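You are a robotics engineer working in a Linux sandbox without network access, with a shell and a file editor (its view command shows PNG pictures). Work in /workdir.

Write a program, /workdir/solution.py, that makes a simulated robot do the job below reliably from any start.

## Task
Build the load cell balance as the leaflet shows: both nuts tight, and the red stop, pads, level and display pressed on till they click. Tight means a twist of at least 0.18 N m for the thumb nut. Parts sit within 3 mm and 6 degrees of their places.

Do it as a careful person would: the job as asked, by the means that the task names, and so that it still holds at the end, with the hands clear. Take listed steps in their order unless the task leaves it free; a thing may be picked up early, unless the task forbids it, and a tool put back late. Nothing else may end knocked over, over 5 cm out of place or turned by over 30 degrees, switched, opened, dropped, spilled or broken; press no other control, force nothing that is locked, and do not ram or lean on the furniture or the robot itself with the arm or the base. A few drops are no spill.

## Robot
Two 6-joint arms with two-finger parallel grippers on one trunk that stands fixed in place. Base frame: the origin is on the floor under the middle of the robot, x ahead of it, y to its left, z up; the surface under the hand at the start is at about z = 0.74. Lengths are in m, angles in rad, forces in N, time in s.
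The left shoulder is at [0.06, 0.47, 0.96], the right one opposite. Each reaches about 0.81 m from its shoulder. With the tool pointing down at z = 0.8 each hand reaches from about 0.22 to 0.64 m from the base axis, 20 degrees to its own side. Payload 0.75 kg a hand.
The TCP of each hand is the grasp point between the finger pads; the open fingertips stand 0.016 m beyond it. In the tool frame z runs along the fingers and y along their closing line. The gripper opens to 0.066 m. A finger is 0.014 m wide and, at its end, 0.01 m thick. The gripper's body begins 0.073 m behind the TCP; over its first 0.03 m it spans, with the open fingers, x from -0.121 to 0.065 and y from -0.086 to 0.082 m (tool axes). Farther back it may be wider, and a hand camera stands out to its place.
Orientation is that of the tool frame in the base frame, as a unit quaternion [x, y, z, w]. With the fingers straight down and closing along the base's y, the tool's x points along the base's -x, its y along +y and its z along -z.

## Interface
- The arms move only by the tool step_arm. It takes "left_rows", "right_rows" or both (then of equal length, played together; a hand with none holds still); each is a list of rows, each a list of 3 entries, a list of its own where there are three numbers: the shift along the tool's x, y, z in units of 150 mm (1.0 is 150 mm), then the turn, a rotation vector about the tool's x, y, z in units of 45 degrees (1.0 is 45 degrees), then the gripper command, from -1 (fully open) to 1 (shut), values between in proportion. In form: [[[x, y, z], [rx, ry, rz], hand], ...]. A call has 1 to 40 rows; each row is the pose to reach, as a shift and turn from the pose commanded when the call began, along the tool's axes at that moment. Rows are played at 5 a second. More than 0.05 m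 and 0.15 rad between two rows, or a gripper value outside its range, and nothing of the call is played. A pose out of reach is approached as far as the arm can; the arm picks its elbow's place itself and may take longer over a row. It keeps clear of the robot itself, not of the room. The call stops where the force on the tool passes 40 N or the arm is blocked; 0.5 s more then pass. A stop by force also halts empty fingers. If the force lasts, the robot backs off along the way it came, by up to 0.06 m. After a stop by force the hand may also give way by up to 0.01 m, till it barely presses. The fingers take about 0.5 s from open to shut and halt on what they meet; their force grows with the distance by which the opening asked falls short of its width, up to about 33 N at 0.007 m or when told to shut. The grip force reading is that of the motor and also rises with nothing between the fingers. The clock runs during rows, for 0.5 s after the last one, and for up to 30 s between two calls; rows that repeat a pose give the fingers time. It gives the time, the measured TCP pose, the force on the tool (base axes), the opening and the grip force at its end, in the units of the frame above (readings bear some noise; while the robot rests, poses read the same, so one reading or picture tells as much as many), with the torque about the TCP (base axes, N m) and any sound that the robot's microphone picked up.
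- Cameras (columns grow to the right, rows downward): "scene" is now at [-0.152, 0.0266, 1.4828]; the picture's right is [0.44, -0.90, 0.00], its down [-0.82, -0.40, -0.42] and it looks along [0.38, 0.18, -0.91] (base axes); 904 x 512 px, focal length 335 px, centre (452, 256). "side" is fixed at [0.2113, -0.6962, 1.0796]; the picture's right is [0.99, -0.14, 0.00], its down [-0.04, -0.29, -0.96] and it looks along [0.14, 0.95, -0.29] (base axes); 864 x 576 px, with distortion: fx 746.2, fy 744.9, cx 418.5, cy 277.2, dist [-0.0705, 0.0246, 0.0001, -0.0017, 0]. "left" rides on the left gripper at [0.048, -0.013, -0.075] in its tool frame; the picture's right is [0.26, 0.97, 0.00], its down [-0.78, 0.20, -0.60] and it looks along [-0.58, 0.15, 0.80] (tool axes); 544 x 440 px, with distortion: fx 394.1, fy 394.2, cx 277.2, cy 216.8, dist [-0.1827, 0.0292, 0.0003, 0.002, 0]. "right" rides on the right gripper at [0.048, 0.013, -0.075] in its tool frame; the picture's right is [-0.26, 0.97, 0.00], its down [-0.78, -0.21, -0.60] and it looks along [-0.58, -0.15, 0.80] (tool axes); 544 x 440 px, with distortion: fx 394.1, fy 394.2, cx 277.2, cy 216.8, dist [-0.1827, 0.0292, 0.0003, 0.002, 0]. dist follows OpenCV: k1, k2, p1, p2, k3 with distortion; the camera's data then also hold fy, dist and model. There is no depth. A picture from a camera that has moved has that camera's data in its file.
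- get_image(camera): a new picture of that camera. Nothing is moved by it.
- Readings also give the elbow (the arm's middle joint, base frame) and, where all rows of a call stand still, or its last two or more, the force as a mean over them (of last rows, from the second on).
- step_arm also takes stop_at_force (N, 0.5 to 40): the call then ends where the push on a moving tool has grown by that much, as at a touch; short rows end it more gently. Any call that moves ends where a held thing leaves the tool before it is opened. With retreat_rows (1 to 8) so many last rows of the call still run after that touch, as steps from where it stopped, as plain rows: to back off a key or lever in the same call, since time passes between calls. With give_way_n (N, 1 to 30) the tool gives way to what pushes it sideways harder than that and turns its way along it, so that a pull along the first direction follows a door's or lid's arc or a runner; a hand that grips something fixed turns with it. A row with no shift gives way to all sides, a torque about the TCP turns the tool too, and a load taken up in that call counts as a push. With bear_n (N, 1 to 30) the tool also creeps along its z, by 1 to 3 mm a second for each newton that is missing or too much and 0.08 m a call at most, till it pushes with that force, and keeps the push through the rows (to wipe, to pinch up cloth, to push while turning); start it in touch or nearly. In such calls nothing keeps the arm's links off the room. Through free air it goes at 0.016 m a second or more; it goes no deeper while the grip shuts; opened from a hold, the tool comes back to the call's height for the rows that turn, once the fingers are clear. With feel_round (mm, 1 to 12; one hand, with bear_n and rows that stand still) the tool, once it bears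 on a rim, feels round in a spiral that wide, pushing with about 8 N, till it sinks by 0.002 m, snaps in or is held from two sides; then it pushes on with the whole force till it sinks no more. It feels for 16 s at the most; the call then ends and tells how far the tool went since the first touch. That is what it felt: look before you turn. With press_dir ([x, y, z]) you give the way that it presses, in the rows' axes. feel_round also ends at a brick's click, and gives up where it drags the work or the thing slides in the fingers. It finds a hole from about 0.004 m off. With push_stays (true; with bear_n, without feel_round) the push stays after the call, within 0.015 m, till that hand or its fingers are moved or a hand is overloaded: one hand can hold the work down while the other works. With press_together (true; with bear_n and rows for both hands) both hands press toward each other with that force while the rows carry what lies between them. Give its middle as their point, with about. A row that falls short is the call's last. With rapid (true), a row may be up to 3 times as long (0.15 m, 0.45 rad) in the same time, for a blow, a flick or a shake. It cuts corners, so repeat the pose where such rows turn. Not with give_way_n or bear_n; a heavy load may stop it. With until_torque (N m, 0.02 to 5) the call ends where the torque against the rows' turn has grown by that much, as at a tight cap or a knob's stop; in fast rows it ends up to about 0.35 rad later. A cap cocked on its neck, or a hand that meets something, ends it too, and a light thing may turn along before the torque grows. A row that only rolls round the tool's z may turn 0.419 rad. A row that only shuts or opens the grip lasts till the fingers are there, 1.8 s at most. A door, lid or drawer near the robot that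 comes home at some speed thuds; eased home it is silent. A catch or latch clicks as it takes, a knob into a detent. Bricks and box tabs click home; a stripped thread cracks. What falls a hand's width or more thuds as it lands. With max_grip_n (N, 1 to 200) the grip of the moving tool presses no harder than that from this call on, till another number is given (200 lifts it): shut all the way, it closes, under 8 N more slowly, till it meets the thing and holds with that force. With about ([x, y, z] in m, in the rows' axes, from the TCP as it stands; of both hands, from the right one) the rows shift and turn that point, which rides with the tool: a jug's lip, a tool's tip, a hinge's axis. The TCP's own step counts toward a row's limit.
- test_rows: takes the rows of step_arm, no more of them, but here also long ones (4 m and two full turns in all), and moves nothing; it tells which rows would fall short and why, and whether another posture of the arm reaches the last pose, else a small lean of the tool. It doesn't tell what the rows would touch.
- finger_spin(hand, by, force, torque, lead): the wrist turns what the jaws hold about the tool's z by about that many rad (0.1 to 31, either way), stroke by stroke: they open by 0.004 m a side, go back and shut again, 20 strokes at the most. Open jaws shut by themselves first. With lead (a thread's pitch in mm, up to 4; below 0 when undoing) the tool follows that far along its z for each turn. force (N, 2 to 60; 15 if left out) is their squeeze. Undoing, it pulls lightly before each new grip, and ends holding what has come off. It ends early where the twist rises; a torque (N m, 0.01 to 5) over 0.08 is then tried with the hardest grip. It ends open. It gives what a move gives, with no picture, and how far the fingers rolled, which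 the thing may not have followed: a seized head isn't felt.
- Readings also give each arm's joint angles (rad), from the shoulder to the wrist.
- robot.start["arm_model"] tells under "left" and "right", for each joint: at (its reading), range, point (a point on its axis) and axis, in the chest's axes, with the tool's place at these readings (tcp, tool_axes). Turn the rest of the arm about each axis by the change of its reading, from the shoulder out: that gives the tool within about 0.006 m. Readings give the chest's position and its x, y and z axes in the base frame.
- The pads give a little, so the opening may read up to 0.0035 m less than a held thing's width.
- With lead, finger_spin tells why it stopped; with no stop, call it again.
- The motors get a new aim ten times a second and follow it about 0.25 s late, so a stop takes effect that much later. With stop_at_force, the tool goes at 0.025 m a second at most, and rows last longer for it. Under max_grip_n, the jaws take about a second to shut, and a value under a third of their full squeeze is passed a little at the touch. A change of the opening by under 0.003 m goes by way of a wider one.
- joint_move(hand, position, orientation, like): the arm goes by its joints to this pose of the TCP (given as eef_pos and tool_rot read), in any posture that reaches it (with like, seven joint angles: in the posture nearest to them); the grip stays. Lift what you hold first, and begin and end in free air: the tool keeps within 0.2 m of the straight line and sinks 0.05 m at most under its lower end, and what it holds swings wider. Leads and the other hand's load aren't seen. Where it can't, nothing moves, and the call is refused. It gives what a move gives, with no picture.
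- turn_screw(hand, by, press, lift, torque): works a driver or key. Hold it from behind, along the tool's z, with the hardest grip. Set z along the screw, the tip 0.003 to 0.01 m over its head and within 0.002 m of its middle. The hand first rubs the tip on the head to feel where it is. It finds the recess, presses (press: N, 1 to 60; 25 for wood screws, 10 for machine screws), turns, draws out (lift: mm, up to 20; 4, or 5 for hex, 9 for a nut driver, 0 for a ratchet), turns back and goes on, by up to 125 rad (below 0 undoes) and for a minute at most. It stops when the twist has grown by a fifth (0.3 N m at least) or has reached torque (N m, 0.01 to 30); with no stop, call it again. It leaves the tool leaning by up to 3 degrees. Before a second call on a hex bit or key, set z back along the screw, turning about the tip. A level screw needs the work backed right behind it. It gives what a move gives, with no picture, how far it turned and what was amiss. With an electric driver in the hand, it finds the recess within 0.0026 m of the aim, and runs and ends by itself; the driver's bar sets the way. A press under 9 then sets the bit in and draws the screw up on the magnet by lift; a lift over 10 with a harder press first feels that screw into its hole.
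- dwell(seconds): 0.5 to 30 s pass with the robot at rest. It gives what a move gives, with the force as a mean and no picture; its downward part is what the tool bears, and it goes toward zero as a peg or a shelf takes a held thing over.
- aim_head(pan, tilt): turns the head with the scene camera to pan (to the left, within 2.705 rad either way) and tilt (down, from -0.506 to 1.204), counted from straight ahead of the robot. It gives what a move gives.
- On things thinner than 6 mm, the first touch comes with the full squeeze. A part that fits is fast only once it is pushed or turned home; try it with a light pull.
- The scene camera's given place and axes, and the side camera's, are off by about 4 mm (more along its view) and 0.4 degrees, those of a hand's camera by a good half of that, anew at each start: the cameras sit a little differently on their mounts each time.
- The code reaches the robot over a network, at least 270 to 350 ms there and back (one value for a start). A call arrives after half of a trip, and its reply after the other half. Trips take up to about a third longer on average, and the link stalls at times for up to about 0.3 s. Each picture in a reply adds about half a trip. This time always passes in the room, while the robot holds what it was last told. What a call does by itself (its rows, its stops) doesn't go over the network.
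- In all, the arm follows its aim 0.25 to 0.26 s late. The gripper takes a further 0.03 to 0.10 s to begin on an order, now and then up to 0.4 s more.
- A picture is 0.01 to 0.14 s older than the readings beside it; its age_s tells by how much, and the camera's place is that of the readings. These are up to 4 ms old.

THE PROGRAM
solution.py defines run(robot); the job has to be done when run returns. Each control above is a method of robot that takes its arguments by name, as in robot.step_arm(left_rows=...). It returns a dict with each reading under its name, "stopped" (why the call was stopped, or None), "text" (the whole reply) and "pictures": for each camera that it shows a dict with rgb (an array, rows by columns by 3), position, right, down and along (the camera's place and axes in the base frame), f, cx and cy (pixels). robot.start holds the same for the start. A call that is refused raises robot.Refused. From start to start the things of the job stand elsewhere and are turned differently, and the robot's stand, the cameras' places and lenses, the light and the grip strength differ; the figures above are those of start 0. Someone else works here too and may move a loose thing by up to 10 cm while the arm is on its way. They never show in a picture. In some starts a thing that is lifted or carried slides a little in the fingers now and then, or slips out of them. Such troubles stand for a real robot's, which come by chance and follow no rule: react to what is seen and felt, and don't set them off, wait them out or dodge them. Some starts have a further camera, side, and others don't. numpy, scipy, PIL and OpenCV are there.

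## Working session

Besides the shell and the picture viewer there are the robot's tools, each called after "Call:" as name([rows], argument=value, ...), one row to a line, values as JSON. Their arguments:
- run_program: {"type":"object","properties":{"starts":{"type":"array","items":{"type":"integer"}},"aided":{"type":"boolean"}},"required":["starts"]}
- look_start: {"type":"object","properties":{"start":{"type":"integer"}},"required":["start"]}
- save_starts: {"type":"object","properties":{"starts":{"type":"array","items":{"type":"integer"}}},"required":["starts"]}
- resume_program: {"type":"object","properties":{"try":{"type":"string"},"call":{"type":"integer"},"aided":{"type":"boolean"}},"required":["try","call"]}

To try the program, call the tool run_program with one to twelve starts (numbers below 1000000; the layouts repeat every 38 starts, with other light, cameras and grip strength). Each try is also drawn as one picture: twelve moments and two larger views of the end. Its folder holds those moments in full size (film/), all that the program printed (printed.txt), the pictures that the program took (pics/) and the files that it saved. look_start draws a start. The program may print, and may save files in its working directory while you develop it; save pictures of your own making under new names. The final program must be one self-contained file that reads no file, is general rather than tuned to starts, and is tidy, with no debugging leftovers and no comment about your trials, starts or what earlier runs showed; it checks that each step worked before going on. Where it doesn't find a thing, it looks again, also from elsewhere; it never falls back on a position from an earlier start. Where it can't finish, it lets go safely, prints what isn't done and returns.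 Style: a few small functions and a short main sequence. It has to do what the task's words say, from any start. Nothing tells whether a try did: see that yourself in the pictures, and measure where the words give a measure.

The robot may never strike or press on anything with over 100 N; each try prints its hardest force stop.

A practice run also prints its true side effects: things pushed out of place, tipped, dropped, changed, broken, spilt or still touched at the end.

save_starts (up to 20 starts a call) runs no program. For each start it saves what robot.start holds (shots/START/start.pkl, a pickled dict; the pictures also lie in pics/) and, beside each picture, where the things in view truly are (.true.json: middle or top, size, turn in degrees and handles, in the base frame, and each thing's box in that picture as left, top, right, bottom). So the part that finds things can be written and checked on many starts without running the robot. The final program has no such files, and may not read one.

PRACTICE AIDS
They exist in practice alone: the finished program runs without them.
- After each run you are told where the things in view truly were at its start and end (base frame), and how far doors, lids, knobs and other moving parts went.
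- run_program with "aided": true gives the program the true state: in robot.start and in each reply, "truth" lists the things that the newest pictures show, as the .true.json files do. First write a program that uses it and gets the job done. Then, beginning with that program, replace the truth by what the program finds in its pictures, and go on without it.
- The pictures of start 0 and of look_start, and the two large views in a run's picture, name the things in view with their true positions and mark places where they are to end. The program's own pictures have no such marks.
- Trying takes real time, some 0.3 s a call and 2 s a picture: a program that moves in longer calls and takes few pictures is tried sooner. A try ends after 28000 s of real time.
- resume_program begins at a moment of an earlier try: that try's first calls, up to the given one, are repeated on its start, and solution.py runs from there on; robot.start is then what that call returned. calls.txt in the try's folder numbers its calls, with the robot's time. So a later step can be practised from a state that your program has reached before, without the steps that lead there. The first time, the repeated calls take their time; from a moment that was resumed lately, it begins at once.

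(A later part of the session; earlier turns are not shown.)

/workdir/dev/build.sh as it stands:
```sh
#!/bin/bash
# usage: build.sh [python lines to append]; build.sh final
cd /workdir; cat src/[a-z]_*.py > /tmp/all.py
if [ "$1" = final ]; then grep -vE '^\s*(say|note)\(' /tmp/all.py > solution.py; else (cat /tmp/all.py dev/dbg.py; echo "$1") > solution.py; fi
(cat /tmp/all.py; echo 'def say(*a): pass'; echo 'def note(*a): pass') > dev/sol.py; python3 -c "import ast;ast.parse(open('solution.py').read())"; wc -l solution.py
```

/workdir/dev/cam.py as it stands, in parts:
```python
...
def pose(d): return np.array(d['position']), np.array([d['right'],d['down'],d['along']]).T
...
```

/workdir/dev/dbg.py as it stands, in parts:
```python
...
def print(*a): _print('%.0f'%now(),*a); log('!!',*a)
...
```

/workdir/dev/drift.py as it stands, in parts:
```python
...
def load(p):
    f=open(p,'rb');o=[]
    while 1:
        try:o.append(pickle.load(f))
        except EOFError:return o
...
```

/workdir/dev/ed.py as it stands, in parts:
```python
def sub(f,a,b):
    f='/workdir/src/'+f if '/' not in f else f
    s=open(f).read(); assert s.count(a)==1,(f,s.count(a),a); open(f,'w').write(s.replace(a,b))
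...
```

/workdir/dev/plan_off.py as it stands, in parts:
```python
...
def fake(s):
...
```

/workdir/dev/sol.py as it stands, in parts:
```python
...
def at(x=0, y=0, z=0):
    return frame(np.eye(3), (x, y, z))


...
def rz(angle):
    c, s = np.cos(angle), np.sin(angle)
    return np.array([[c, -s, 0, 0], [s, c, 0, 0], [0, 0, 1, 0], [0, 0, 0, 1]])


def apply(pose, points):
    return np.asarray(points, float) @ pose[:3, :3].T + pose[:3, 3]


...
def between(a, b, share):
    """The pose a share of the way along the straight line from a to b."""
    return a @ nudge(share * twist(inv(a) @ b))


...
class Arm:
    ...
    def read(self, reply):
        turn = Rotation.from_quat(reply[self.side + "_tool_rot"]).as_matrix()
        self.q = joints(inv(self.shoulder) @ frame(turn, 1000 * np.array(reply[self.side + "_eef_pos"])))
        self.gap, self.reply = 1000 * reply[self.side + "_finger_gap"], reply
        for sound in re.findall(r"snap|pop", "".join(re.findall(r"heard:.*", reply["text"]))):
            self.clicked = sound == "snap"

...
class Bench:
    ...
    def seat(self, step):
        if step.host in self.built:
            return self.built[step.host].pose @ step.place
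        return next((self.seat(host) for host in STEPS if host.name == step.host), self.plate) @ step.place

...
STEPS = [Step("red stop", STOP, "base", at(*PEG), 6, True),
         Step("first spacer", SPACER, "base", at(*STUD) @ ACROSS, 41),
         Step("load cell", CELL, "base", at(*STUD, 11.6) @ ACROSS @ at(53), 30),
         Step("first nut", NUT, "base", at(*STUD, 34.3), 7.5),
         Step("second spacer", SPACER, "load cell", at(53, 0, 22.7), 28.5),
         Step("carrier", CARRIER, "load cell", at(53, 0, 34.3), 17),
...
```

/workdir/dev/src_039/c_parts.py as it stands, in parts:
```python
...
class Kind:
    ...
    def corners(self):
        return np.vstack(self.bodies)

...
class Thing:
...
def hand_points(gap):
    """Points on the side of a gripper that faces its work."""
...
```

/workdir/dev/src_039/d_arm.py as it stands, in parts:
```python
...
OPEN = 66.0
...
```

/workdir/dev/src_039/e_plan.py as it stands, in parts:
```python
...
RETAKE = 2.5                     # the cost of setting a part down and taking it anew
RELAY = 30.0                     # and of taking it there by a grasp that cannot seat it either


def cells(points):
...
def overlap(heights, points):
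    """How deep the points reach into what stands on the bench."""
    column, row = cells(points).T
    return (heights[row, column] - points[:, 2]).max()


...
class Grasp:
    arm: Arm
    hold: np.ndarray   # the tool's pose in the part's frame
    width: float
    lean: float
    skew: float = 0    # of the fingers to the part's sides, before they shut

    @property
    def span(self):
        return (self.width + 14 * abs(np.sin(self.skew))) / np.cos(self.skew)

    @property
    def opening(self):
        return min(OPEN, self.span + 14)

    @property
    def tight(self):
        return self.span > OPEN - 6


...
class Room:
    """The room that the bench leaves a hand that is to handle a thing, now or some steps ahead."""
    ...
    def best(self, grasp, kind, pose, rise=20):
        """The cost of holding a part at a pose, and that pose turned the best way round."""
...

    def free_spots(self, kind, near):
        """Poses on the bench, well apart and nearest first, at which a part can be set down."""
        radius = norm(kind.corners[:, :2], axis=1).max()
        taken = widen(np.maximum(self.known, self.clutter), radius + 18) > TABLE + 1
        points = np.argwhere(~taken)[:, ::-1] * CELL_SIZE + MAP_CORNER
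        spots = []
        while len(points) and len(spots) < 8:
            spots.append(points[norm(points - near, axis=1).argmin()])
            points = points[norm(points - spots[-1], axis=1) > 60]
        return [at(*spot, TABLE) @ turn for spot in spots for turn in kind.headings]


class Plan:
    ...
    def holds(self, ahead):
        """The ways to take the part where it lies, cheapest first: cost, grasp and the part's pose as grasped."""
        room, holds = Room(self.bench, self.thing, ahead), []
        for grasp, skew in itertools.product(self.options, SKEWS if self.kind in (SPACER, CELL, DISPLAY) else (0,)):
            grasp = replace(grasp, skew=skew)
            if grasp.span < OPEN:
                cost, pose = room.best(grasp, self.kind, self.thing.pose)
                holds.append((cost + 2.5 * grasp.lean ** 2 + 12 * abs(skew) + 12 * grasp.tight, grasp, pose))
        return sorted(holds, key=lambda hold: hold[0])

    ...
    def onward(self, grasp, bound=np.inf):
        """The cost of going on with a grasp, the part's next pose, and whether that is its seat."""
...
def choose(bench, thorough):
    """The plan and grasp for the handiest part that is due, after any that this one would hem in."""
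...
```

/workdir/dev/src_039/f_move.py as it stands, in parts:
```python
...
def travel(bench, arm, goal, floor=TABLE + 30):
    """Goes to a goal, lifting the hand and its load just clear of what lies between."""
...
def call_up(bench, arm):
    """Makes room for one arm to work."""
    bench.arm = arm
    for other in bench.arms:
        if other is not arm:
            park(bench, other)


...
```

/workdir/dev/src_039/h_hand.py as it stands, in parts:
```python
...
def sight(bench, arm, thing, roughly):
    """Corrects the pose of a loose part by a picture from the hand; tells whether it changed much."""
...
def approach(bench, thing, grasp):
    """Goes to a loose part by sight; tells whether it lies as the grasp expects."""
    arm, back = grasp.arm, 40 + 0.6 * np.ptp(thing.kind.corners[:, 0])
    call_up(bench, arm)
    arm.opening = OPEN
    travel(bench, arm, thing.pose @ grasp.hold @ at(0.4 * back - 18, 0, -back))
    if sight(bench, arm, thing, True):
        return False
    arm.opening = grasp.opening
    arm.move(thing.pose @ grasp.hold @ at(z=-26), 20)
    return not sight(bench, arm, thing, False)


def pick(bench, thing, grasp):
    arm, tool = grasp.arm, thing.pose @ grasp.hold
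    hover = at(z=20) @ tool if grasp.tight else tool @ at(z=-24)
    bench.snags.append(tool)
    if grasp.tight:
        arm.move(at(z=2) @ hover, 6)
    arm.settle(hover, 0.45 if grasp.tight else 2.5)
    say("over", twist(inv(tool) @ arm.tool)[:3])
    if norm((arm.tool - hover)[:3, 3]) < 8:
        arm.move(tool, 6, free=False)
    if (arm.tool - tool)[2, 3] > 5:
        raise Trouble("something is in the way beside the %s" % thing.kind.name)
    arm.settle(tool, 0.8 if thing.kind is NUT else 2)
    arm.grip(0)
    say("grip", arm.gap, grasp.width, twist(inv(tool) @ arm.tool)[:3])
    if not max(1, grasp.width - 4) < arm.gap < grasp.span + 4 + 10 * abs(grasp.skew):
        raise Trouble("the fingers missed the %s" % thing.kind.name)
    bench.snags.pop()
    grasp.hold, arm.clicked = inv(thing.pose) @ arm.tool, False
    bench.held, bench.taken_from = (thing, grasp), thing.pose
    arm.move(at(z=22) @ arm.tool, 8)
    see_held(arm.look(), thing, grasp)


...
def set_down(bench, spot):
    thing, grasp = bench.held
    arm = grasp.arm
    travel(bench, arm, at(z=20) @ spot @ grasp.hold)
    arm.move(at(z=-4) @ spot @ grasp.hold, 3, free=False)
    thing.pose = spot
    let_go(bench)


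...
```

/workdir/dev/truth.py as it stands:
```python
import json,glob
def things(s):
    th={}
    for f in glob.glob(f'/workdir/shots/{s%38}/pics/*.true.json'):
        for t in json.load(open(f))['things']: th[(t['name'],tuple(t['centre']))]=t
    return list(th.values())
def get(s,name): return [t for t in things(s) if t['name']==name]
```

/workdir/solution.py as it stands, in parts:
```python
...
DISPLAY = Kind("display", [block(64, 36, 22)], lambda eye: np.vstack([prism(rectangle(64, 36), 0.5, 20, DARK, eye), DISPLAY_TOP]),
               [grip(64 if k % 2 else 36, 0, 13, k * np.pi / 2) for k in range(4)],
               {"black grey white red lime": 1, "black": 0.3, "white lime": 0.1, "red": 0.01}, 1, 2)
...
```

View /tmp/n.png

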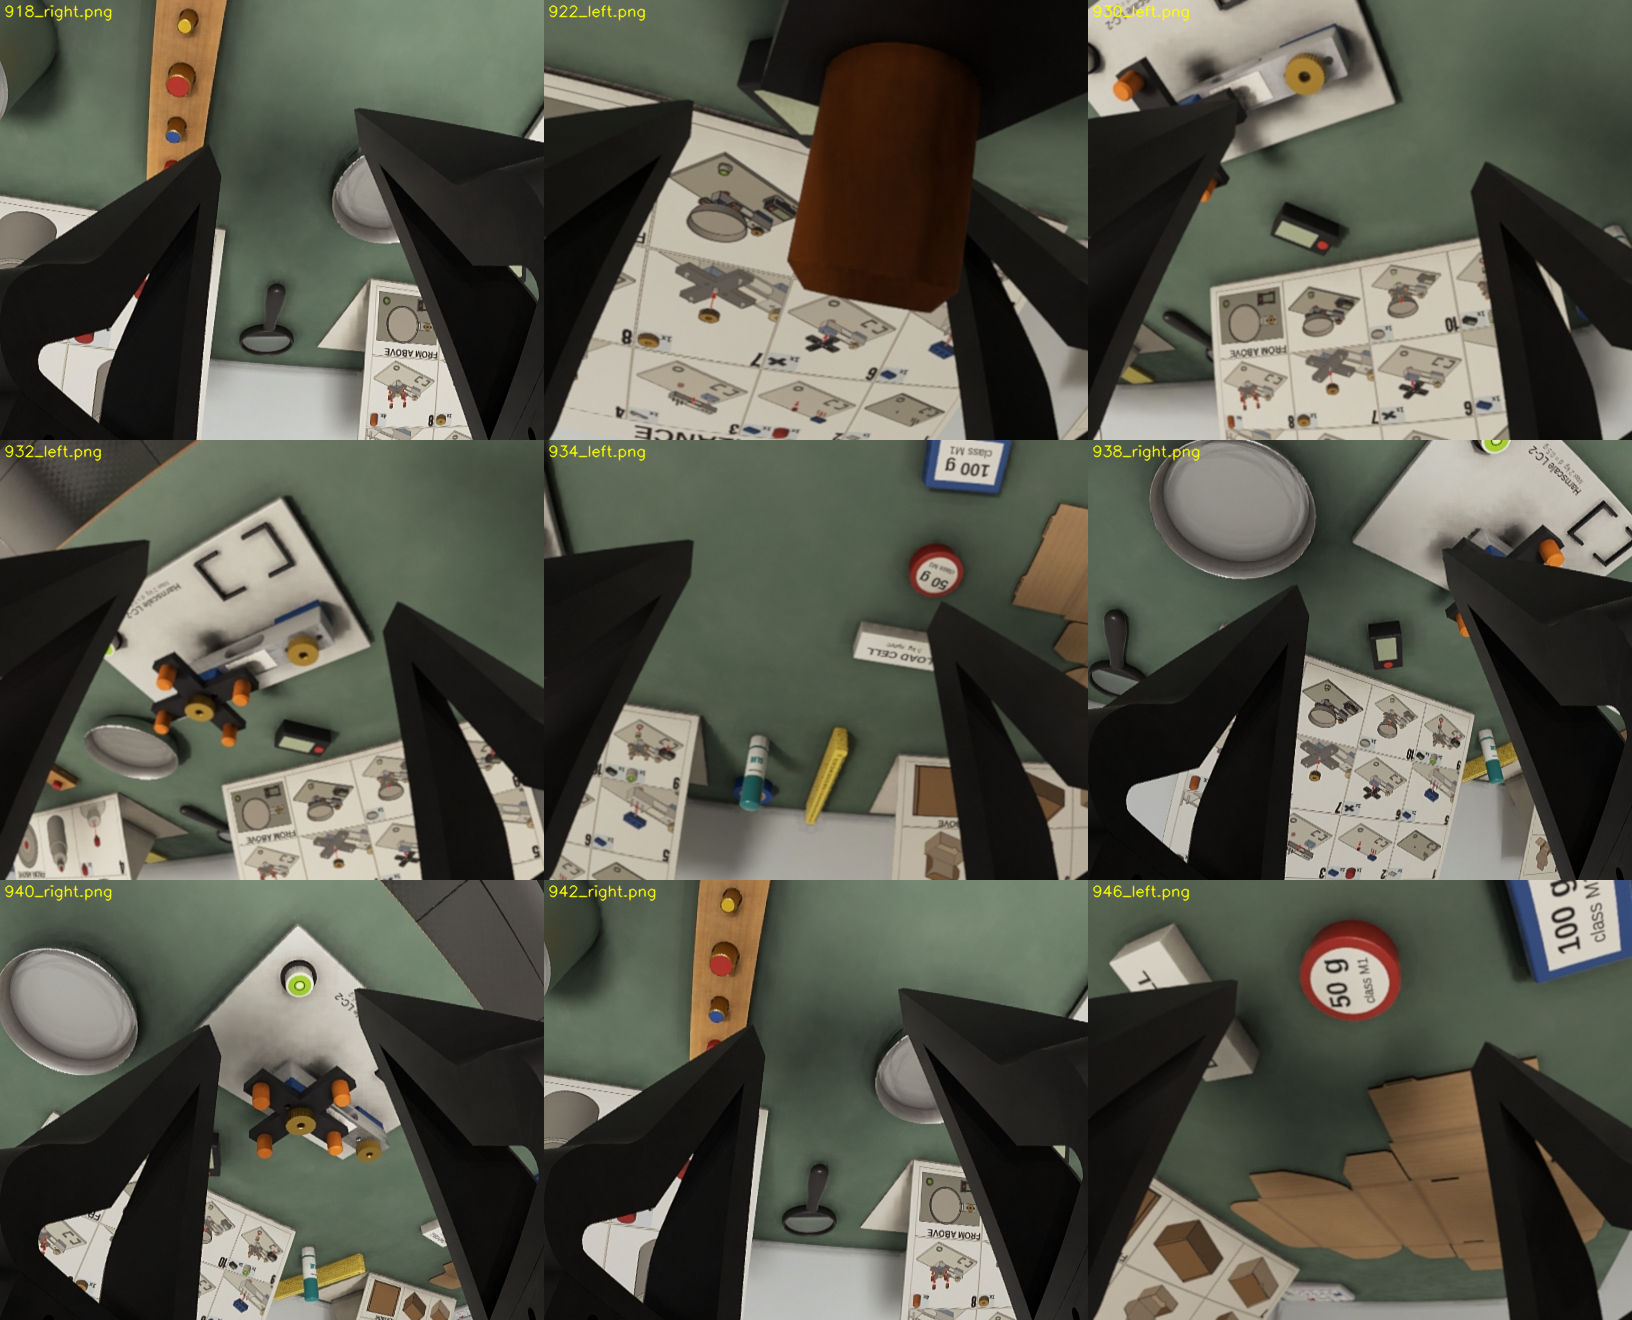

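View /tmp/s.png

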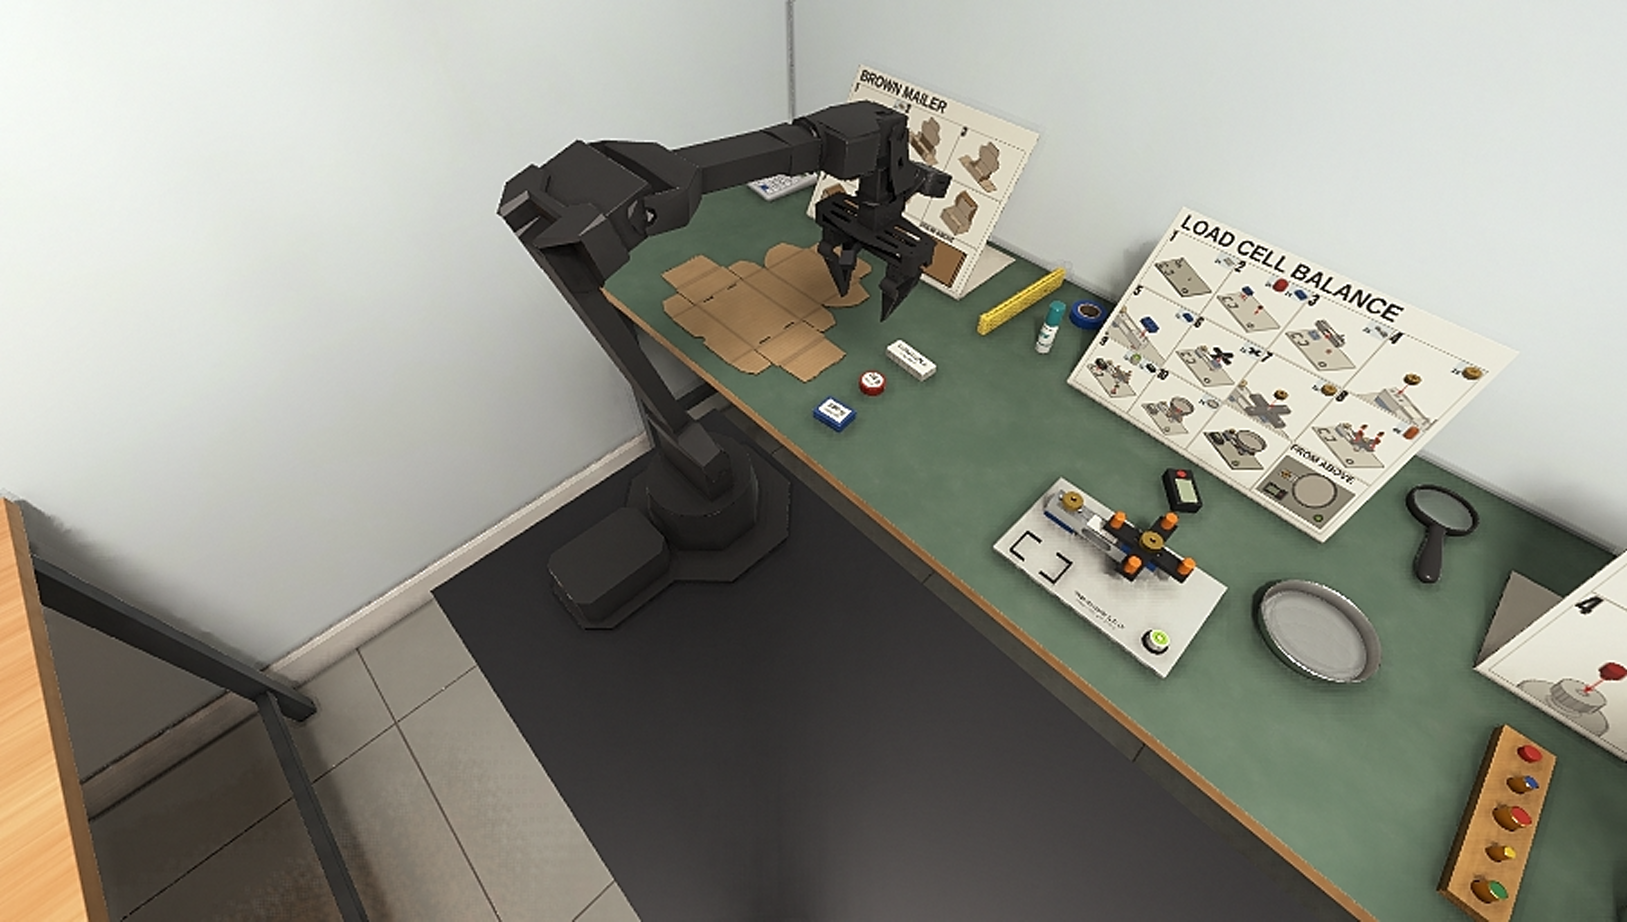

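```bash
cd /workdir; cat > dev/last2.py <<'E'
import cv2,glob,sys,numpy as np,json
run=sys.argv[1]; n=int(sys.argv[2])
P=sorted(glob.glob(f'/workdir/runs/{run}/pics/*.png'),key=lambda p:int(p.split('/')[-1].split('_')[0]))
Q=[a for a,b in zip(P,P[1:]+['scene']) if 'scene' in b and 'scene' not in a][-n:]
print([p.split('/')[-1][:-4] for p in P if 'scene' in p])
ims=[]
for p in Q:
    d=json.load(open(p[:-4]+'.json')); print(p.split('/')[-1],np.round(d['position'],3),np.round(d['along'],2))
    im=cv2.imread(p); im=cv2.resize(im,(408,330)); cv2.putText(im,p.split('/')[-1],(4,16),0,0.5,(0,255,255),1,cv2.LINE_AA); ims.append(im)
while len(ims)%4: ims.append(ims[0]*0)
cv2.imwrite('/tmp/n.png',np.vstack([np.hstack(ims[k:k+4]) for k in range(0,len(ims),4)]))
E
dev/py dev/last2.py 039_start218 12; cat dev/plan_off.py | head -50
```

```text
['000_scene', '008_scene', '761_scene', '789_scene', '797_scene', '807_scene', '831_scene', '855_scene', '879_scene', '903_scene', '927_scene']
000_side.png [0.151 0.948 1.106] [ 0.3  -0.91 -0.29]
756_left.png [0.532 0.256 0.874] [ 0.52 -0.57 -0.64]
784_left.png [0.45  0.042 0.831] [ 0.97  0.22 -0.14]
792_left.png [0.452 0.041 0.83 ] [ 0.97  0.22 -0.14]
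802_left.png [0.452 0.04  0.828] [ 0.96  0.23 -0.14]
826_left.png [0.451 0.039 0.827] [ 0.96  0.23 -0.14]
850_left.png [0.402 0.493 0.916] [ 0.39  0.48 -0.79]
874_left.png [0.452 0.043 0.831] [ 0.97  0.22 -0.14]
898_left.png [0.397 0.494 0.915] [ 0.39  0.48 -0.79]
922_left.png [0.452 0.039 0.827] [ 0.97  0.22 -0.14]
946_left.png [0.393 0.447 0.898] [ 0.35  0.71 -0.61]
from viz import *
from truth import things
import time, types
NAMES={'blue spacer':SPACER,'bar load cell':CELL,'pan carrier':CARRIER,'round pan':PAN,'overload stop':STOP,'thumb nut':NUT,'bubble level':LEVEL,'display module':DISPLAY,'pan pad':PAD}
def tpose(t): return at(t['centre'][0]*1000,t['centre'][1]*1000,TABLE)@rz(np.radians(t['yaw']))
def fake(s):
    class R: start=None
    R.start=pickle.load(open(f'shots/{s}/start.pkl','rb')); T=things(s)
    b=Bench(R); b.loose=[Thing(NAMES[t['name']],tpose(t)) for t in T if t['name'] in NAMES]
    b.plate=find_base(View(R.start['pictures']['scene']))
    B=[t for t in T if 'balance base' in t['name']]
    b.plate=at(round((b.plate[0,3]-15)/50)*50+15,round((b.plate[1,3]-30)/50)*50+30,754)
    if B: b.plate=at(*tpose(B[0])[:2,3],754)
    b.clutter[:,:int((b.plate[0,3]-135-150)/3)]+=2; b.clutter[:,int((b.plate[0,3]+230-150)/3):]+=2
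    return b
if __name__=='__main__':
  for s in map(int,sys.argv[1:]):
    b=fake(s); t0=time.time(); out=[]
    for st in STEPS:
        o=st.name+':'; th=None
        for k in range(9):
            if not any(t.kind is st.kind for t in b.loose): o+='-'; break
            try: plan,g=choose(b,k<5)
            except Trouble: o+='FAIL'; break
            th=plan.thing
            o+='%s%s%d%s%s'%('' if plan.due else '['+th.kind.name+']',g.arm.side[0].upper(),round(np.degrees(g.lean)),'s%.1f'%g.skew if g.skew else '','w' if g.width in (46,64) else '')
            g.hold=rz(-g.skew)@g.hold; g.skew=0
            c,to,seated=plan.onward(g)
            if seated: b.loose.remove(th); break
            o+='>(%d,%d)'%tuple(to[:2,3]); th.pose=to
        b.built[st.name]=Thing(st.kind,b.seat(st)); out.append(o)
        if 'FAIL' in o or '-'==o[-1]: b.loose=[t for t in b.loose if any(t.kind is x.kind for x in b.to_do)]
    print(s,b.plate[:2,3].round(),'%.0fs'%(time.time()-t0),' '.join(out).replace('first ','').replace('second ','').replace('pad ','p').replace('red ','').replace('load ',''),flush=True)
```

View /tmp/n.png

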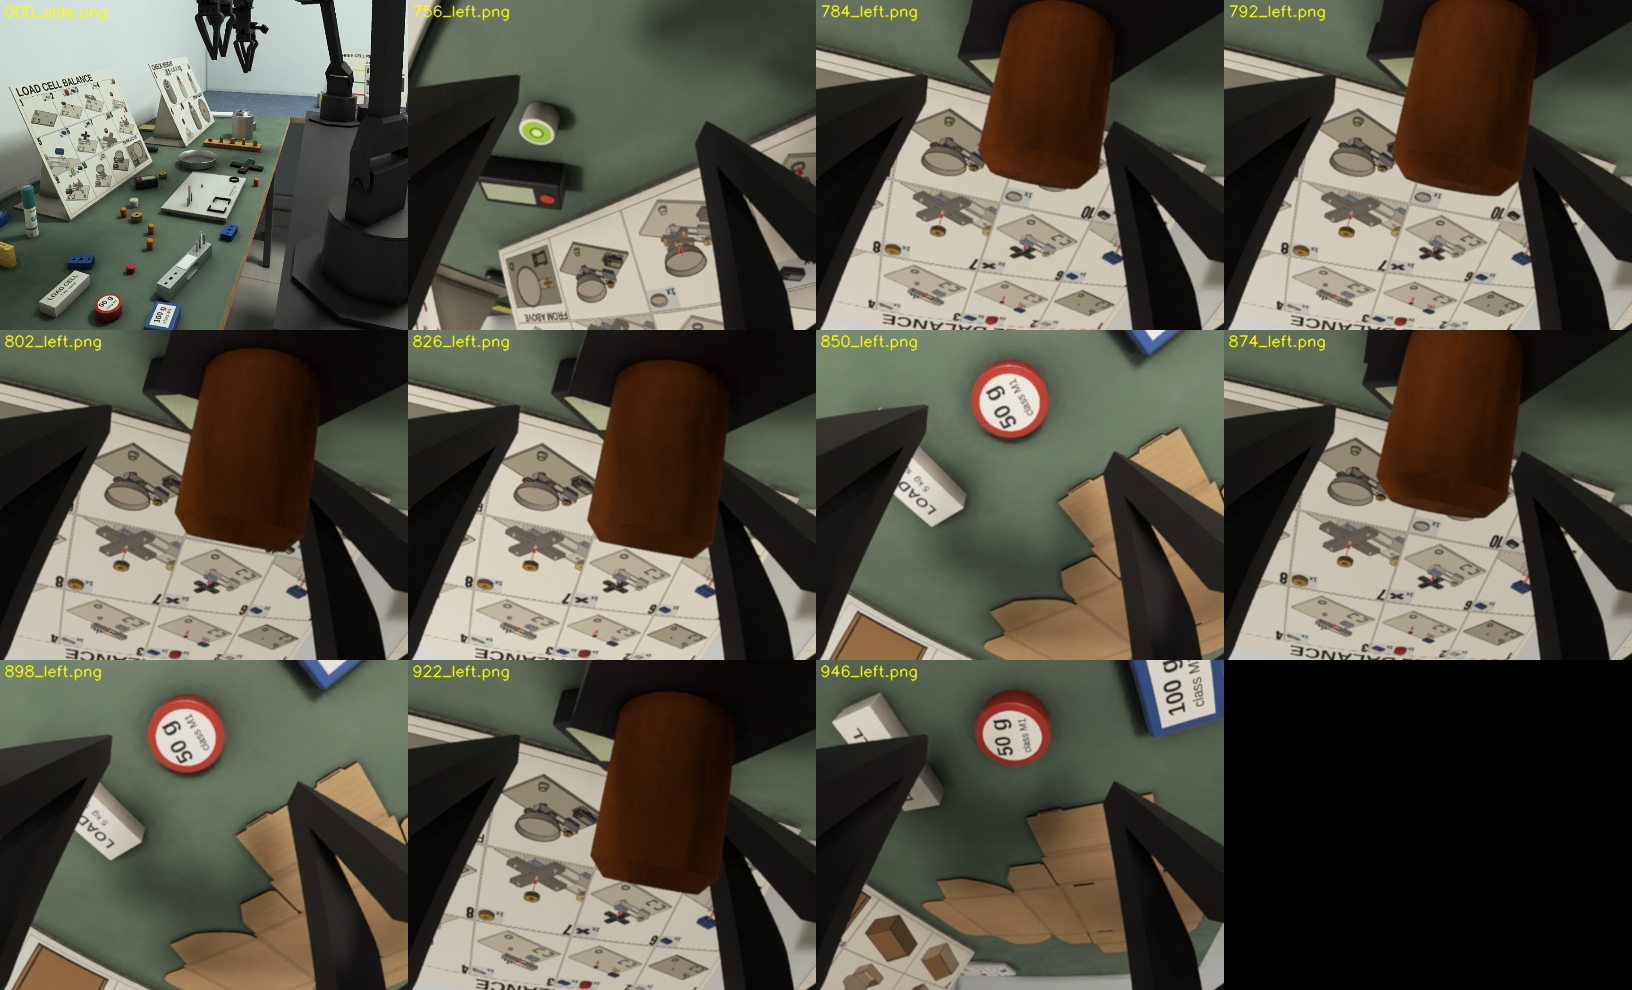

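```bash
cd /workdir; cat > /tmp/e.py <<'E'
def sub(f,a,b):
    p='/workdir/src/'+f; s=open(p).read(); assert s.count(a)==1,a; open(p,'w').write(s.replace(a,b))
sub('c_parts.py','''    @property
    def headings(self):''','''    @property
    def lookout(self):
        """Where a tool stands for its first look at the part, from where it will grasp it."""
        back = 40 + 0.6 * np.ptp(self.corners[:, 0])
        return at(0.4 * back - 18, 0, -back)

    @property
    def headings(self):''')
sub('e_plan.py','''    def free_spots(self''','''    def bars(self, grasp, kind, pose):
        """Whether something stands in the hand's way to a part, or between its camera and the part."""
        tool = pose @ grasp.hold
        start = tool @ kind.lookout
        way = [apply(between(start, tool, share), hand_points(grasp.opening)) for share in (0, 0.35, 0.7)]
        sightline = np.linspace((start @ grasp.arm.mount)[:3, 3], tool[:3, 3], 30)[:22]
        return overlap(self.known, np.vstack([*way, sightline])) > 0

    def free_spots(self''')
sub('e_plan.py','''                cost, pose = room.best(grasp, self.kind, self.thing.pose)
''','''                cost, pose = room.best(grasp, self.kind, self.thing.pose)
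                cost += BARRED * (pose is not None and room.bars(grasp, self.kind, pose))
''')
sub('e_plan.py','''cannot seat it either
''','''cannot seat it either
BARRED = 40.0                    # and of a grasp whose way in is barred
''')
sub('h_hand.py','''    arm, back = grasp.arm, 40 + 0.6 * np.ptp(thing.kind.corners[:, 0])
''','''    arm = grasp.arm
''')
sub('h_hand.py','''thing.pose @ grasp.hold @ at(0.4 * back - 18, 0, -back))''','''thing.pose @ grasp.hold @ thing.kind.lookout)''')
E
python3 /tmp/e.py; (cat src/[a-z]_*.py; echo 'def say(*a): pass'; echo 'def note(*a): pass') > dev/sol.py
cat > dev/plan_bar.py <<'E'
from plan_off import *
import sol
sol.BARRED=float(sys.argv[1])
for s in map(int,sys.argv[2:]):
    b=fake(s); t0=time.time(); out=[]
    for st in STEPS:
        o=st.name+':'; th=None
        for k in range(9):
            if not any(t.kind is st.kind for t in b.loose): o+='-'; break
            try: plan,g=choose(b,k<5)
            except Trouble: o+='FAIL'; break
            th=plan.thing; room=Room(b,th); tool=th.pose@g.hold; start=tool@th.kind.lookout
            w=[overlap(room.known,apply(between(start,tool,x),hand_points(g.opening))) for x in (0,.35,.7)]+[overlap(room.known,np.linspace((start@g.arm.mount)[:3,3],tool[:3,3],30)[:22])]
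            o+='%s%s%d%s%s%s'%('' if plan.due else '['+th.kind.name+']',g.arm.side[0].upper(),round(np.degrees(g.lean)),'s%.1f'%g.skew if g.skew else '','w' if g.width in (46,64) else '','!!%s'%np.round(w).astype(int).tolist() if max(w)>-4 else '')
            g.hold=rz(-g.skew)@g.hold; g.skew=0
            c,to,seated=plan.onward(g)
            if seated: b.loose.remove(th); break
            o+='>(%d,%d)'%tuple(to[:2,3]); th.pose=to
        b.built[st.name]=Thing(st.kind,b.seat(st)); out.append(o)
        if 'FAIL' in o or '-'==o[-1]: b.loose=[t for t in b.loose if any(t.kind is x.kind for x in b.to_do)]
    print(s,'%.0fs'%(time.time()-t0),' '.join(out).replace('first ','').replace('second ','').replace('pad ','p').replace('red ','').replace('load ',''),flush=True)
E
(dev/py dev/plan_bar.py 0 28 & dev/py dev/plan_bar.py 40 28; wait)
```

```text
28 27s stop:L5 spacer:L0 cell:L0 nut:L0 spacer:L2 carrier:R25 nut:R35>(345,80)L0 p1:L10 p2:L10 p3:L0 p4:L0 level:L10 display:L45s-0.6!![13, 21, 50, -2]>(558,205)L2 pan:R0
28 27s stop:L5 spacer:L0 cell:L0 nut:L0 spacer:L2 carrier:[display]L40s-0.6>(546,301)R25 nut:R35>(345,80)L0 p1:L10 p2:L10 p3:L2 p4:L0 level:L10 display:L0 pan:R0
```

```bash
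cd /workdir; cat > /tmp/e.py <<'E'
def sub(f,a,b):
    p='/workdir/src/'+f; s=open(p).read(); assert s.count(a)==1,a; open(p,'w').write(s.replace(a,b))
sub('h_hand.py','''    arm = grasp.arm
    call_up(bench, arm)
    arm.opening = OPEN
    travel(bench, arm, thing.pose @ grasp.hold @ thing.kind.lookout)
    if sight(bench, arm, thing, True):
        return False
''','''    arm, tool = grasp.arm, thing.pose @ grasp.hold
    call_up(bench, arm)
    arm.opening = OPEN
    bench.snags.append(tool)
    travel(bench, arm, tool @ thing.kind.lookout)
    moved = sight(bench, arm, thing, True)
    bench.snags.pop()
    if moved:
        return False
''')
E
python3 /tmp/e.py; (dev/py dev/plan_bar.py 40 $(seq 0 2 37) > /tmp/a.txt & dev/py dev/plan_bar.py 40 $(seq 1 2 37) > /tmp/b.txt; wait); sort -n /tmp/a.txt /tmp/b.txt
```

```text
Still running in the background as job /tmp/bash_jobs.1000/acec34a610c8 (pid 8586).
```

```bash
sort -n /tmp/a.txt /tmp/b.txt
```

```text
0 26s stop:L0 spacer:L0 cell:L0 nut:L0 spacer:L0 carrier:L15 nut:L0 p1:L2 p2:L0 p3:R10>(303,-23)L0 p4:R25 level:L2 display:L-16 pan:R2
1 20s stop:L10 spacer:L0 cell:[display]L40s-0.6>(564,220)L0 nut:L0 spacer:L15 carrier:R10 nut:L7 p1:R15 p2:L20 p3:L5 p4:L20 level:L15 display:L2 pan:R0
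2 19s stop:L0 spacer:L0 cell:L0 nut:L0 spacer:L2 carrier:R25 nut:L0 p1:L10 p2:L10 p3:R20>(345,60)L5 p4:R45>(345,80)L2 level:L15 display:L35>(558,205)L0 pan:R2
3 24s stop:L20 spacer:L0 cell:L10 nut:L0 spacer:L25 carrier:[display]L45>(429,163)R0 nut:L2>(345,-20)R2 p1:R0 p2:L25 p3:L15 p4:L15 level:L25 display:L0 pan:R0
4 22s stop:L20 spacer:L0 cell:L10 nut:L0 spacer:L25 carrier:R0 nut:L10>(345,-20)R2 p1:R15 p2:[display]R25>(414,-203)R20 p3:L15 p4:L25 level:L25 display:R-16 pan:R0
5 31s stop:L10 spacer:L0 cell:L0 nut:L0 spacer:L15 carrier:R10 nut:L30>(345,30)L7 p1:R5 p2:[display]R25>(351,-152)L20 p3:L2 p4:R45>(345,30)L5 level:L50>(345,10)R5 display:R0>(345,30)L0 pan:R0
6 28s stop:L20 spacer:L0 cell:L10 nut:L20>(345,142)L0 spacer:L20 carrier:R0 nut:L35>(345,-40)R2 p1:R2 p2:R15 p3:L15 p4:L30 level:L25 display:R35>(561,-143)R10 pan:R0
7 35s stop:L5 spacer:L0 cell:L0 nut:L0 spacer:L2 carrier:[display]L40>(549,235)R25 nut:L30>(345,80)L0 p1:L10 p2:L10 p3:L0 p4:L0 level:L15 display:L0 pan:R2
8 31s stop:L5 spacer:L0 cell:L0 nut:L0 spacer:L0 carrier:R15 nut:R20>(295,80)L0 p1:L5 p2:L20 p3:L30 p4:R30 level:L2 display:L0 pan:R0
9 21s stop:L20 spacer:L0 cell:L0 nut:L0 spacer:L7 carrier:R25 nut:L0 p1:L10 p2:L10 p3:L0 p4:L0 level:L5 display:R40s-0.3>(411,-101)L25 pan:R0
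10 34s stop:R30 spacer:L2 cell:L15 nut:L2 spacer:L25 carrier:R0 nut:L15>(295,-70)R0 p1:R10 p2:L10>(295,-70)R2 p3:L15 p4:L20 level:L10>(295,-70)R0 display:R10 pan:R0
11 22s stop:L5 spacer:L0 cell:L0 nut:L5 spacer:L15w carrier:R25 nut:L25>(345,80)L0 p1:L10 p2:L10 p3:L0 p4:L15 level:L15 display:R30>(414,-101)L25 pan:R2
12 32s stop:L15 spacer:L0 cell:L0 nut:L0 spacer:L5 carrier:R25 nut:L0 p1:L10 p2:L10 p3:L20 p4:R20 level:L5 display:L50>(558,205)L2 pan:R2
13 23s stop:L15 spacer:L0 cell:L0 nut:L0 spacer:L0 carrier:R0>(399,-74)L15 nut:L0 p1:L2 p2:L2 p3:L15 p4:L20 level:L0 display:L0 pan:R15
14 38s stop:L2 spacer:L0 cell:L0 nut:L0 spacer:L5 carrier:R2 nut:L25>(295,30)L2 p1:L15 p2:L10 p3:L25 p4:R40>(295,30)L0 level:L10 display:R-16 pan:R0
15 35s stop:L20 spacer:L0 cell:L10 nut:L0 spacer:L30 carrier:R0 nut:L2>(345,-20)R2 p1:R0 p2:L30 p3:L15 p4:L15 level:L25 display:R20>(345,-20)L2 pan:R0
16 41s stop:L20 spacer:L0 cell:L10 nut:L0 spacer:L25 carrier:[display]R35>(465,-203)R0 nut:L2>(345,-20)R2 p1:R20 p2:L25 p3:L15 p4:R40>(345,-20)R5 level:L25 display:R-16 pan:R0
17 29s stop:L7 spacer:L5 cell:L0 nut:L0 spacer:L7 carrier:R25 nut:L0 p1:L10 p2:L10 p3:L0 p4:L20 level:L5 display:R-8>(351,-101)L20 pan:R2
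18 34s stop:L2 spacer:L2 cell:L0 nut:L0 spacer:L0 carrier:[pad]L25>(414,283)L10 nut:L0 p1:L2 p2:L2 p3:L0 p4:L30 level:L2 display:L25 pan:R15
19 25s stop:L2 spacer:L0 cell:L0 nut:L0 spacer:L0 carrier:L15 nut:L0 p1:L2 p2:L0 p3:L5 p4:L25 level:L0 display:L-8 pan:R0
20 28s stop:L5 spacer:L0 cell:L0 nut:L0 spacer:L20 carrier:[display]L40>(555,277)R25 nut:L0 p1:L10 p2:L10 p3:L0 p4:L0 level:L5 display:L0 pan:R2
21 47s stop:L40>(407,-50)R15 spacer:L10 cell:L20 nut:L5 spacer:L10w>(395,-20)R15 carrier:R10 nut:L10>(395,-20)R7 p1:R5 p2:R20 p3:L20 p4:L25 level:L10>(395,-20)R5 display:R35>(395,-20)L10 pan:R2
22 38s stop:L25 spacer:L0 cell:[pad]R40>(465,-122)L10 nut:L0 spacer:L25 carrier:R25 nut:L15 p1:R15 p2:L25 p3:L10 p4:L15 level:L25 display:R35w>(395,10)L5w>(402,211)L0 pan:R0
23 24s stop:L5 spacer:L0 cell:L0 nut:L0 spacer:L15 carrier:R25 nut:L2 p1:L10 p2:L10 p3:L0 p4:L10 level:L5 display:L40>(414,262)L0 pan:R0
24 38s stop:L30 spacer:L0 cell:L10 nut:L0 spacer:L25 carrier:R0 nut:L2>(345,-20)R2 p1:L5>(345,-20)R5 p2:L30 p3:L15 p4:L25 level:L25 display:R-16 pan:R0
25 35s stop:L5 spacer:L0 cell:[display]L45>(486,358)L0 nut:L0 spacer:L15 carrier:R25 nut:L0 p1:L10 p2:L10 p3:L30 p4:R25 level:L10 display:L0 pan:R2
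26 36s stop:L20 spacer:L10 cell:L10 nut:L20>(395,30)L0 spacer:L25 carrier:R25 nut:R40>(395,30)L15 p1:R15 p2:L25 p3:L10 p4:L30 level:L20 display:R15>(395,10)L5 pan:R0
27 34s stop:L0 spacer:L5 cell:L0 nut:L0 spacer:L0 carrier:R0>(363,-83)L15 nut:L0 p1:L0 p2:L2 p3:L7 p4:L20 level:L0 display:L15 pan:R0>(414,-35)L0
28 39s stop:L5 spacer:L0 cell:L0 nut:L0 spacer:L2 carrier:[display]L40s-0.6>(546,301)R25 nut:R35>(345,80)L0 p1:L10 p2:L10 p3:L2 p4:L0 level:L10 display:L0 pan:R0
29 32s stop:L0 spacer:L0 cell:L0 nut:L0 spacer:L0 carrier:R15 nut:L0 p1:L5 p2:L15 p3:L20 p4:L25 level:L0 display:L10 pan:R0
30 19s stop:L25 spacer:L0 cell:L0 nut:L0 spacer:L15 carrier:R15>(395,60)L7 nut:L7 p1:L20 p2:L20 p3:L2 p4:L25 level:L15 display:L0 pan:R10
31 43s stop:L20 spacer:L0 cell:L10 nut:L15>(351,142)L0 spacer:L25 carrier:[pad]R25>(477,-173)R0 nut:L15>(345,-20)R2 p1:R0 p2:R15 p3:L15 p4:R50>(345,-20)R5 level:L25 display:R40s-0.3>(345,-20)L2 pan:R0
32 43s stop:L10 spacer:L10w cell:L0 nut:L0 spacer:R40>(345,30)L15 carrier:R10 nut:L25>(345,30)L7 p1:R5 p2:L20 p3:L2 p4:L45>(345,30)L5 level:L15 display:R25>(345,30)L0 pan:R0
33 31s stop:L40>(357,50)L5 spacer:L0 cell:L0 nut:L0 spacer:L20w carrier:R25 nut:L2 p1:L10 p2:L10 p3:L20 p4:R20 level:L15 display:R50>(414,-101)L30!![-55, -28, -1, -53] pan:R2
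35 32s stop:L10 spacer:L10w cell:L0 nut:L0 spacer:L15 carrier:R10 nut:L7 p1:R5 p2:L20 p3:R25 p4:L25 level:L15 display:L30 pan:R0
```

```bash
cd /workdir; sleep 45; grep -hE "^(34|36|37) " /tmp/a.txt /tmp/b.txt; (dev/py dev/plan_bar.py 0 1 3 4 5 7 11 16 > /tmp/c.txt & dev/py dev/plan_bar.py 0 18 20 22 25 31 32 33 > /tmp/d.txt; wait); for s in 1 3 4 5 7 11 16 18 20 22 25 31 32 33; do o=$(grep -h "^$s " /tmp/c.txt /tmp/d.txt | cut -d' ' -f3-); n=$(grep -h "^$s " /tmp/a.txt /tmp/b.txt | cut -d' ' -f3-); if [ "$o" != "$n" ]; then echo "$s old $o"; echo "$s new $n"; fi; done; grep -hE "^(34|36|37) " /tmp/a.txt /tmp/b.txt
```

```text
34 20s stop:L2 spacer:L0 cell:L0 nut:L0 spacer:L0 carrier:R25 nut:L5 p1:L2 p2:L0 p3:L0 p4:L2 level:L0 display:L0 pan:R2
37 49s stop:L25 spacer:L2 cell:L15 nut:L0 spacer:L10w>(295,-70)R2 carrier:R0 nut:L25>(295,-70)R0 p1:R-8 p2:L10>(295,-70)R2 p3:L20 p4:L25 level:R20 display:R-8 pan:R0
18 old stop:L2 spacer:L2 cell:L0 nut:L0 spacer:L0 carrier:[pad]L25>(414,283)L10 nut:L0 p1:L2 p2:L2 p3:L0 p4:L35!![10, 5, -18, -43]>(351,-23)L5 level:L2 display:L25 pan:R15
18 new stop:L2 spacer:L2 cell:L0 nut:L0 spacer:L0 carrier:[pad]L25>(414,283)L10 nut:L0 p1:L2 p2:L2 p3:L0 p4:L30 level:L2 display:L25 pan:R15
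25 old stop:L5 spacer:L0 cell:L0 nut:L0 spacer:L15 carrier:[display]L30s-0.3>(540,244)R25 nut:L0 p1:L10 p2:L10 p3:L30 p4:R25 level:L10 display:L0 pan:R2
25 new stop:L5 spacer:L0 cell:[display]L45>(486,358)L0 nut:L0 spacer:L15 carrier:R25 nut:L0 p1:L10 p2:L10 p3:L30 p4:R25 level:L10 display:L0 pan:R2
32 old stop:L10 spacer:L10w cell:L0 nut:L0 spacer:R40>(345,30)L15 carrier:R10 nut:L25>(345,30)L7 p1:R5 p2:L20 p3:L2 p4:L50!![14, -19, -15, -34]>(345,30)L5 level:L15 display:R25>(345,30)L0 pan:R0
32 new stop:L10 spacer:L10w cell:L0 nut:L0 spacer:R40>(345,30)L15 carrier:R10 nut:L25>(345,30)L7 p1:R5 p2:L20 p3:L2 p4:L45>(345,30)L5 level:L15 display:R25>(345,30)L0 pan:R0
34 20s stop:L2 spacer:L0 cell:L0 nut:L0 spacer:L0 carrier:R25 nut:L5 p1:L2 p2:L0 p3:L0 p4:L2 level:L0 display:L0 pan:R2
36 40s stop:L5 spacer:L0 cell:L0 nut:L0 spacer:L2 carrier:R7>(345,60)L0 nut:L2 p1:L10 p2:L20 p3:L20 p4:L35>(345,80)L2 level:L5 display:L20 pan:R2
37 49s stop:L25 spacer:L2 cell:L15 nut:L0 spacer:L10w>(295,-70)R2 carrier:R0 nut:L25>(295,-70)R0 p1:R-8 p2:L10>(295,-70)R2 p3:L20 p4:L25 level:R20 display:R-8 pan:R0
```

```bash
cd /workdir; dev/build.sh final; diff dev/final_039.py solution.py; python3 -c "
import solution; print(solution.DISPLAY.lookout[:3,3])"; grep -nE "say\(|note\(|true\(|open\(" solution.py; awk 'length>135' solution.py | wc -l; cp solution.py dev/final_040.py; cp -r src dev/src_040; rm -rf __pycache__
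```

```text
1577 solution.py
342a343,348
>     def lookout(self):
>         """Where a tool stands for its first look at the part, from where it will grasp it."""
>         back = 40 + 0.6 * np.ptp(self.corners[:, 0])
>         return at(0.4 * back - 18, 0, -back)
> 
>     @property
674a681
> BARRED = 40.0                    # and of a grasp whose way in is barred
746a754,761
>     def bars(self, grasp, kind, pose):
>         """Whether something stands in the hand's way to a part, or between its camera and the part."""
>         tool = pose @ grasp.hold
>         start = tool @ kind.lookout
>         way = [apply(between(start, tool, share), hand_points(grasp.opening)) for share in (0, 0.35, 0.7)]
>         sightline = np.linspace((start @ grasp.arm.mount)[:3, 3], tool[:3, 3], 30)[:22]
>         return overlap(self.known, np.vstack([*way, sightline])) > 0
> 
773a789
>                 cost += BARRED * (pose is not None and room.bars(grasp, self.kind, pose))
1186c1202
<     arm, back = grasp.arm, 40 + 0.6 * np.ptp(thing.kind.corners[:, 0])
---
>     arm, tool = grasp.arm, thing.pose @ grasp.hold
1189,1190c1205,1209
<     travel(bench, arm, thing.pose @ grasp.hold @ at(0.4 * back - 18, 0, -back))
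<     if sight(bench, arm, thing, True):
---
>     bench.snags.append(tool)
>     travel(bench, arm, tool @ thing.kind.lookout)
>     moved = sight(bench, arm, thing, True)
>     bench.snags.pop()
>     if moved:
[ 13.36   0.   -78.4 ]
0
```

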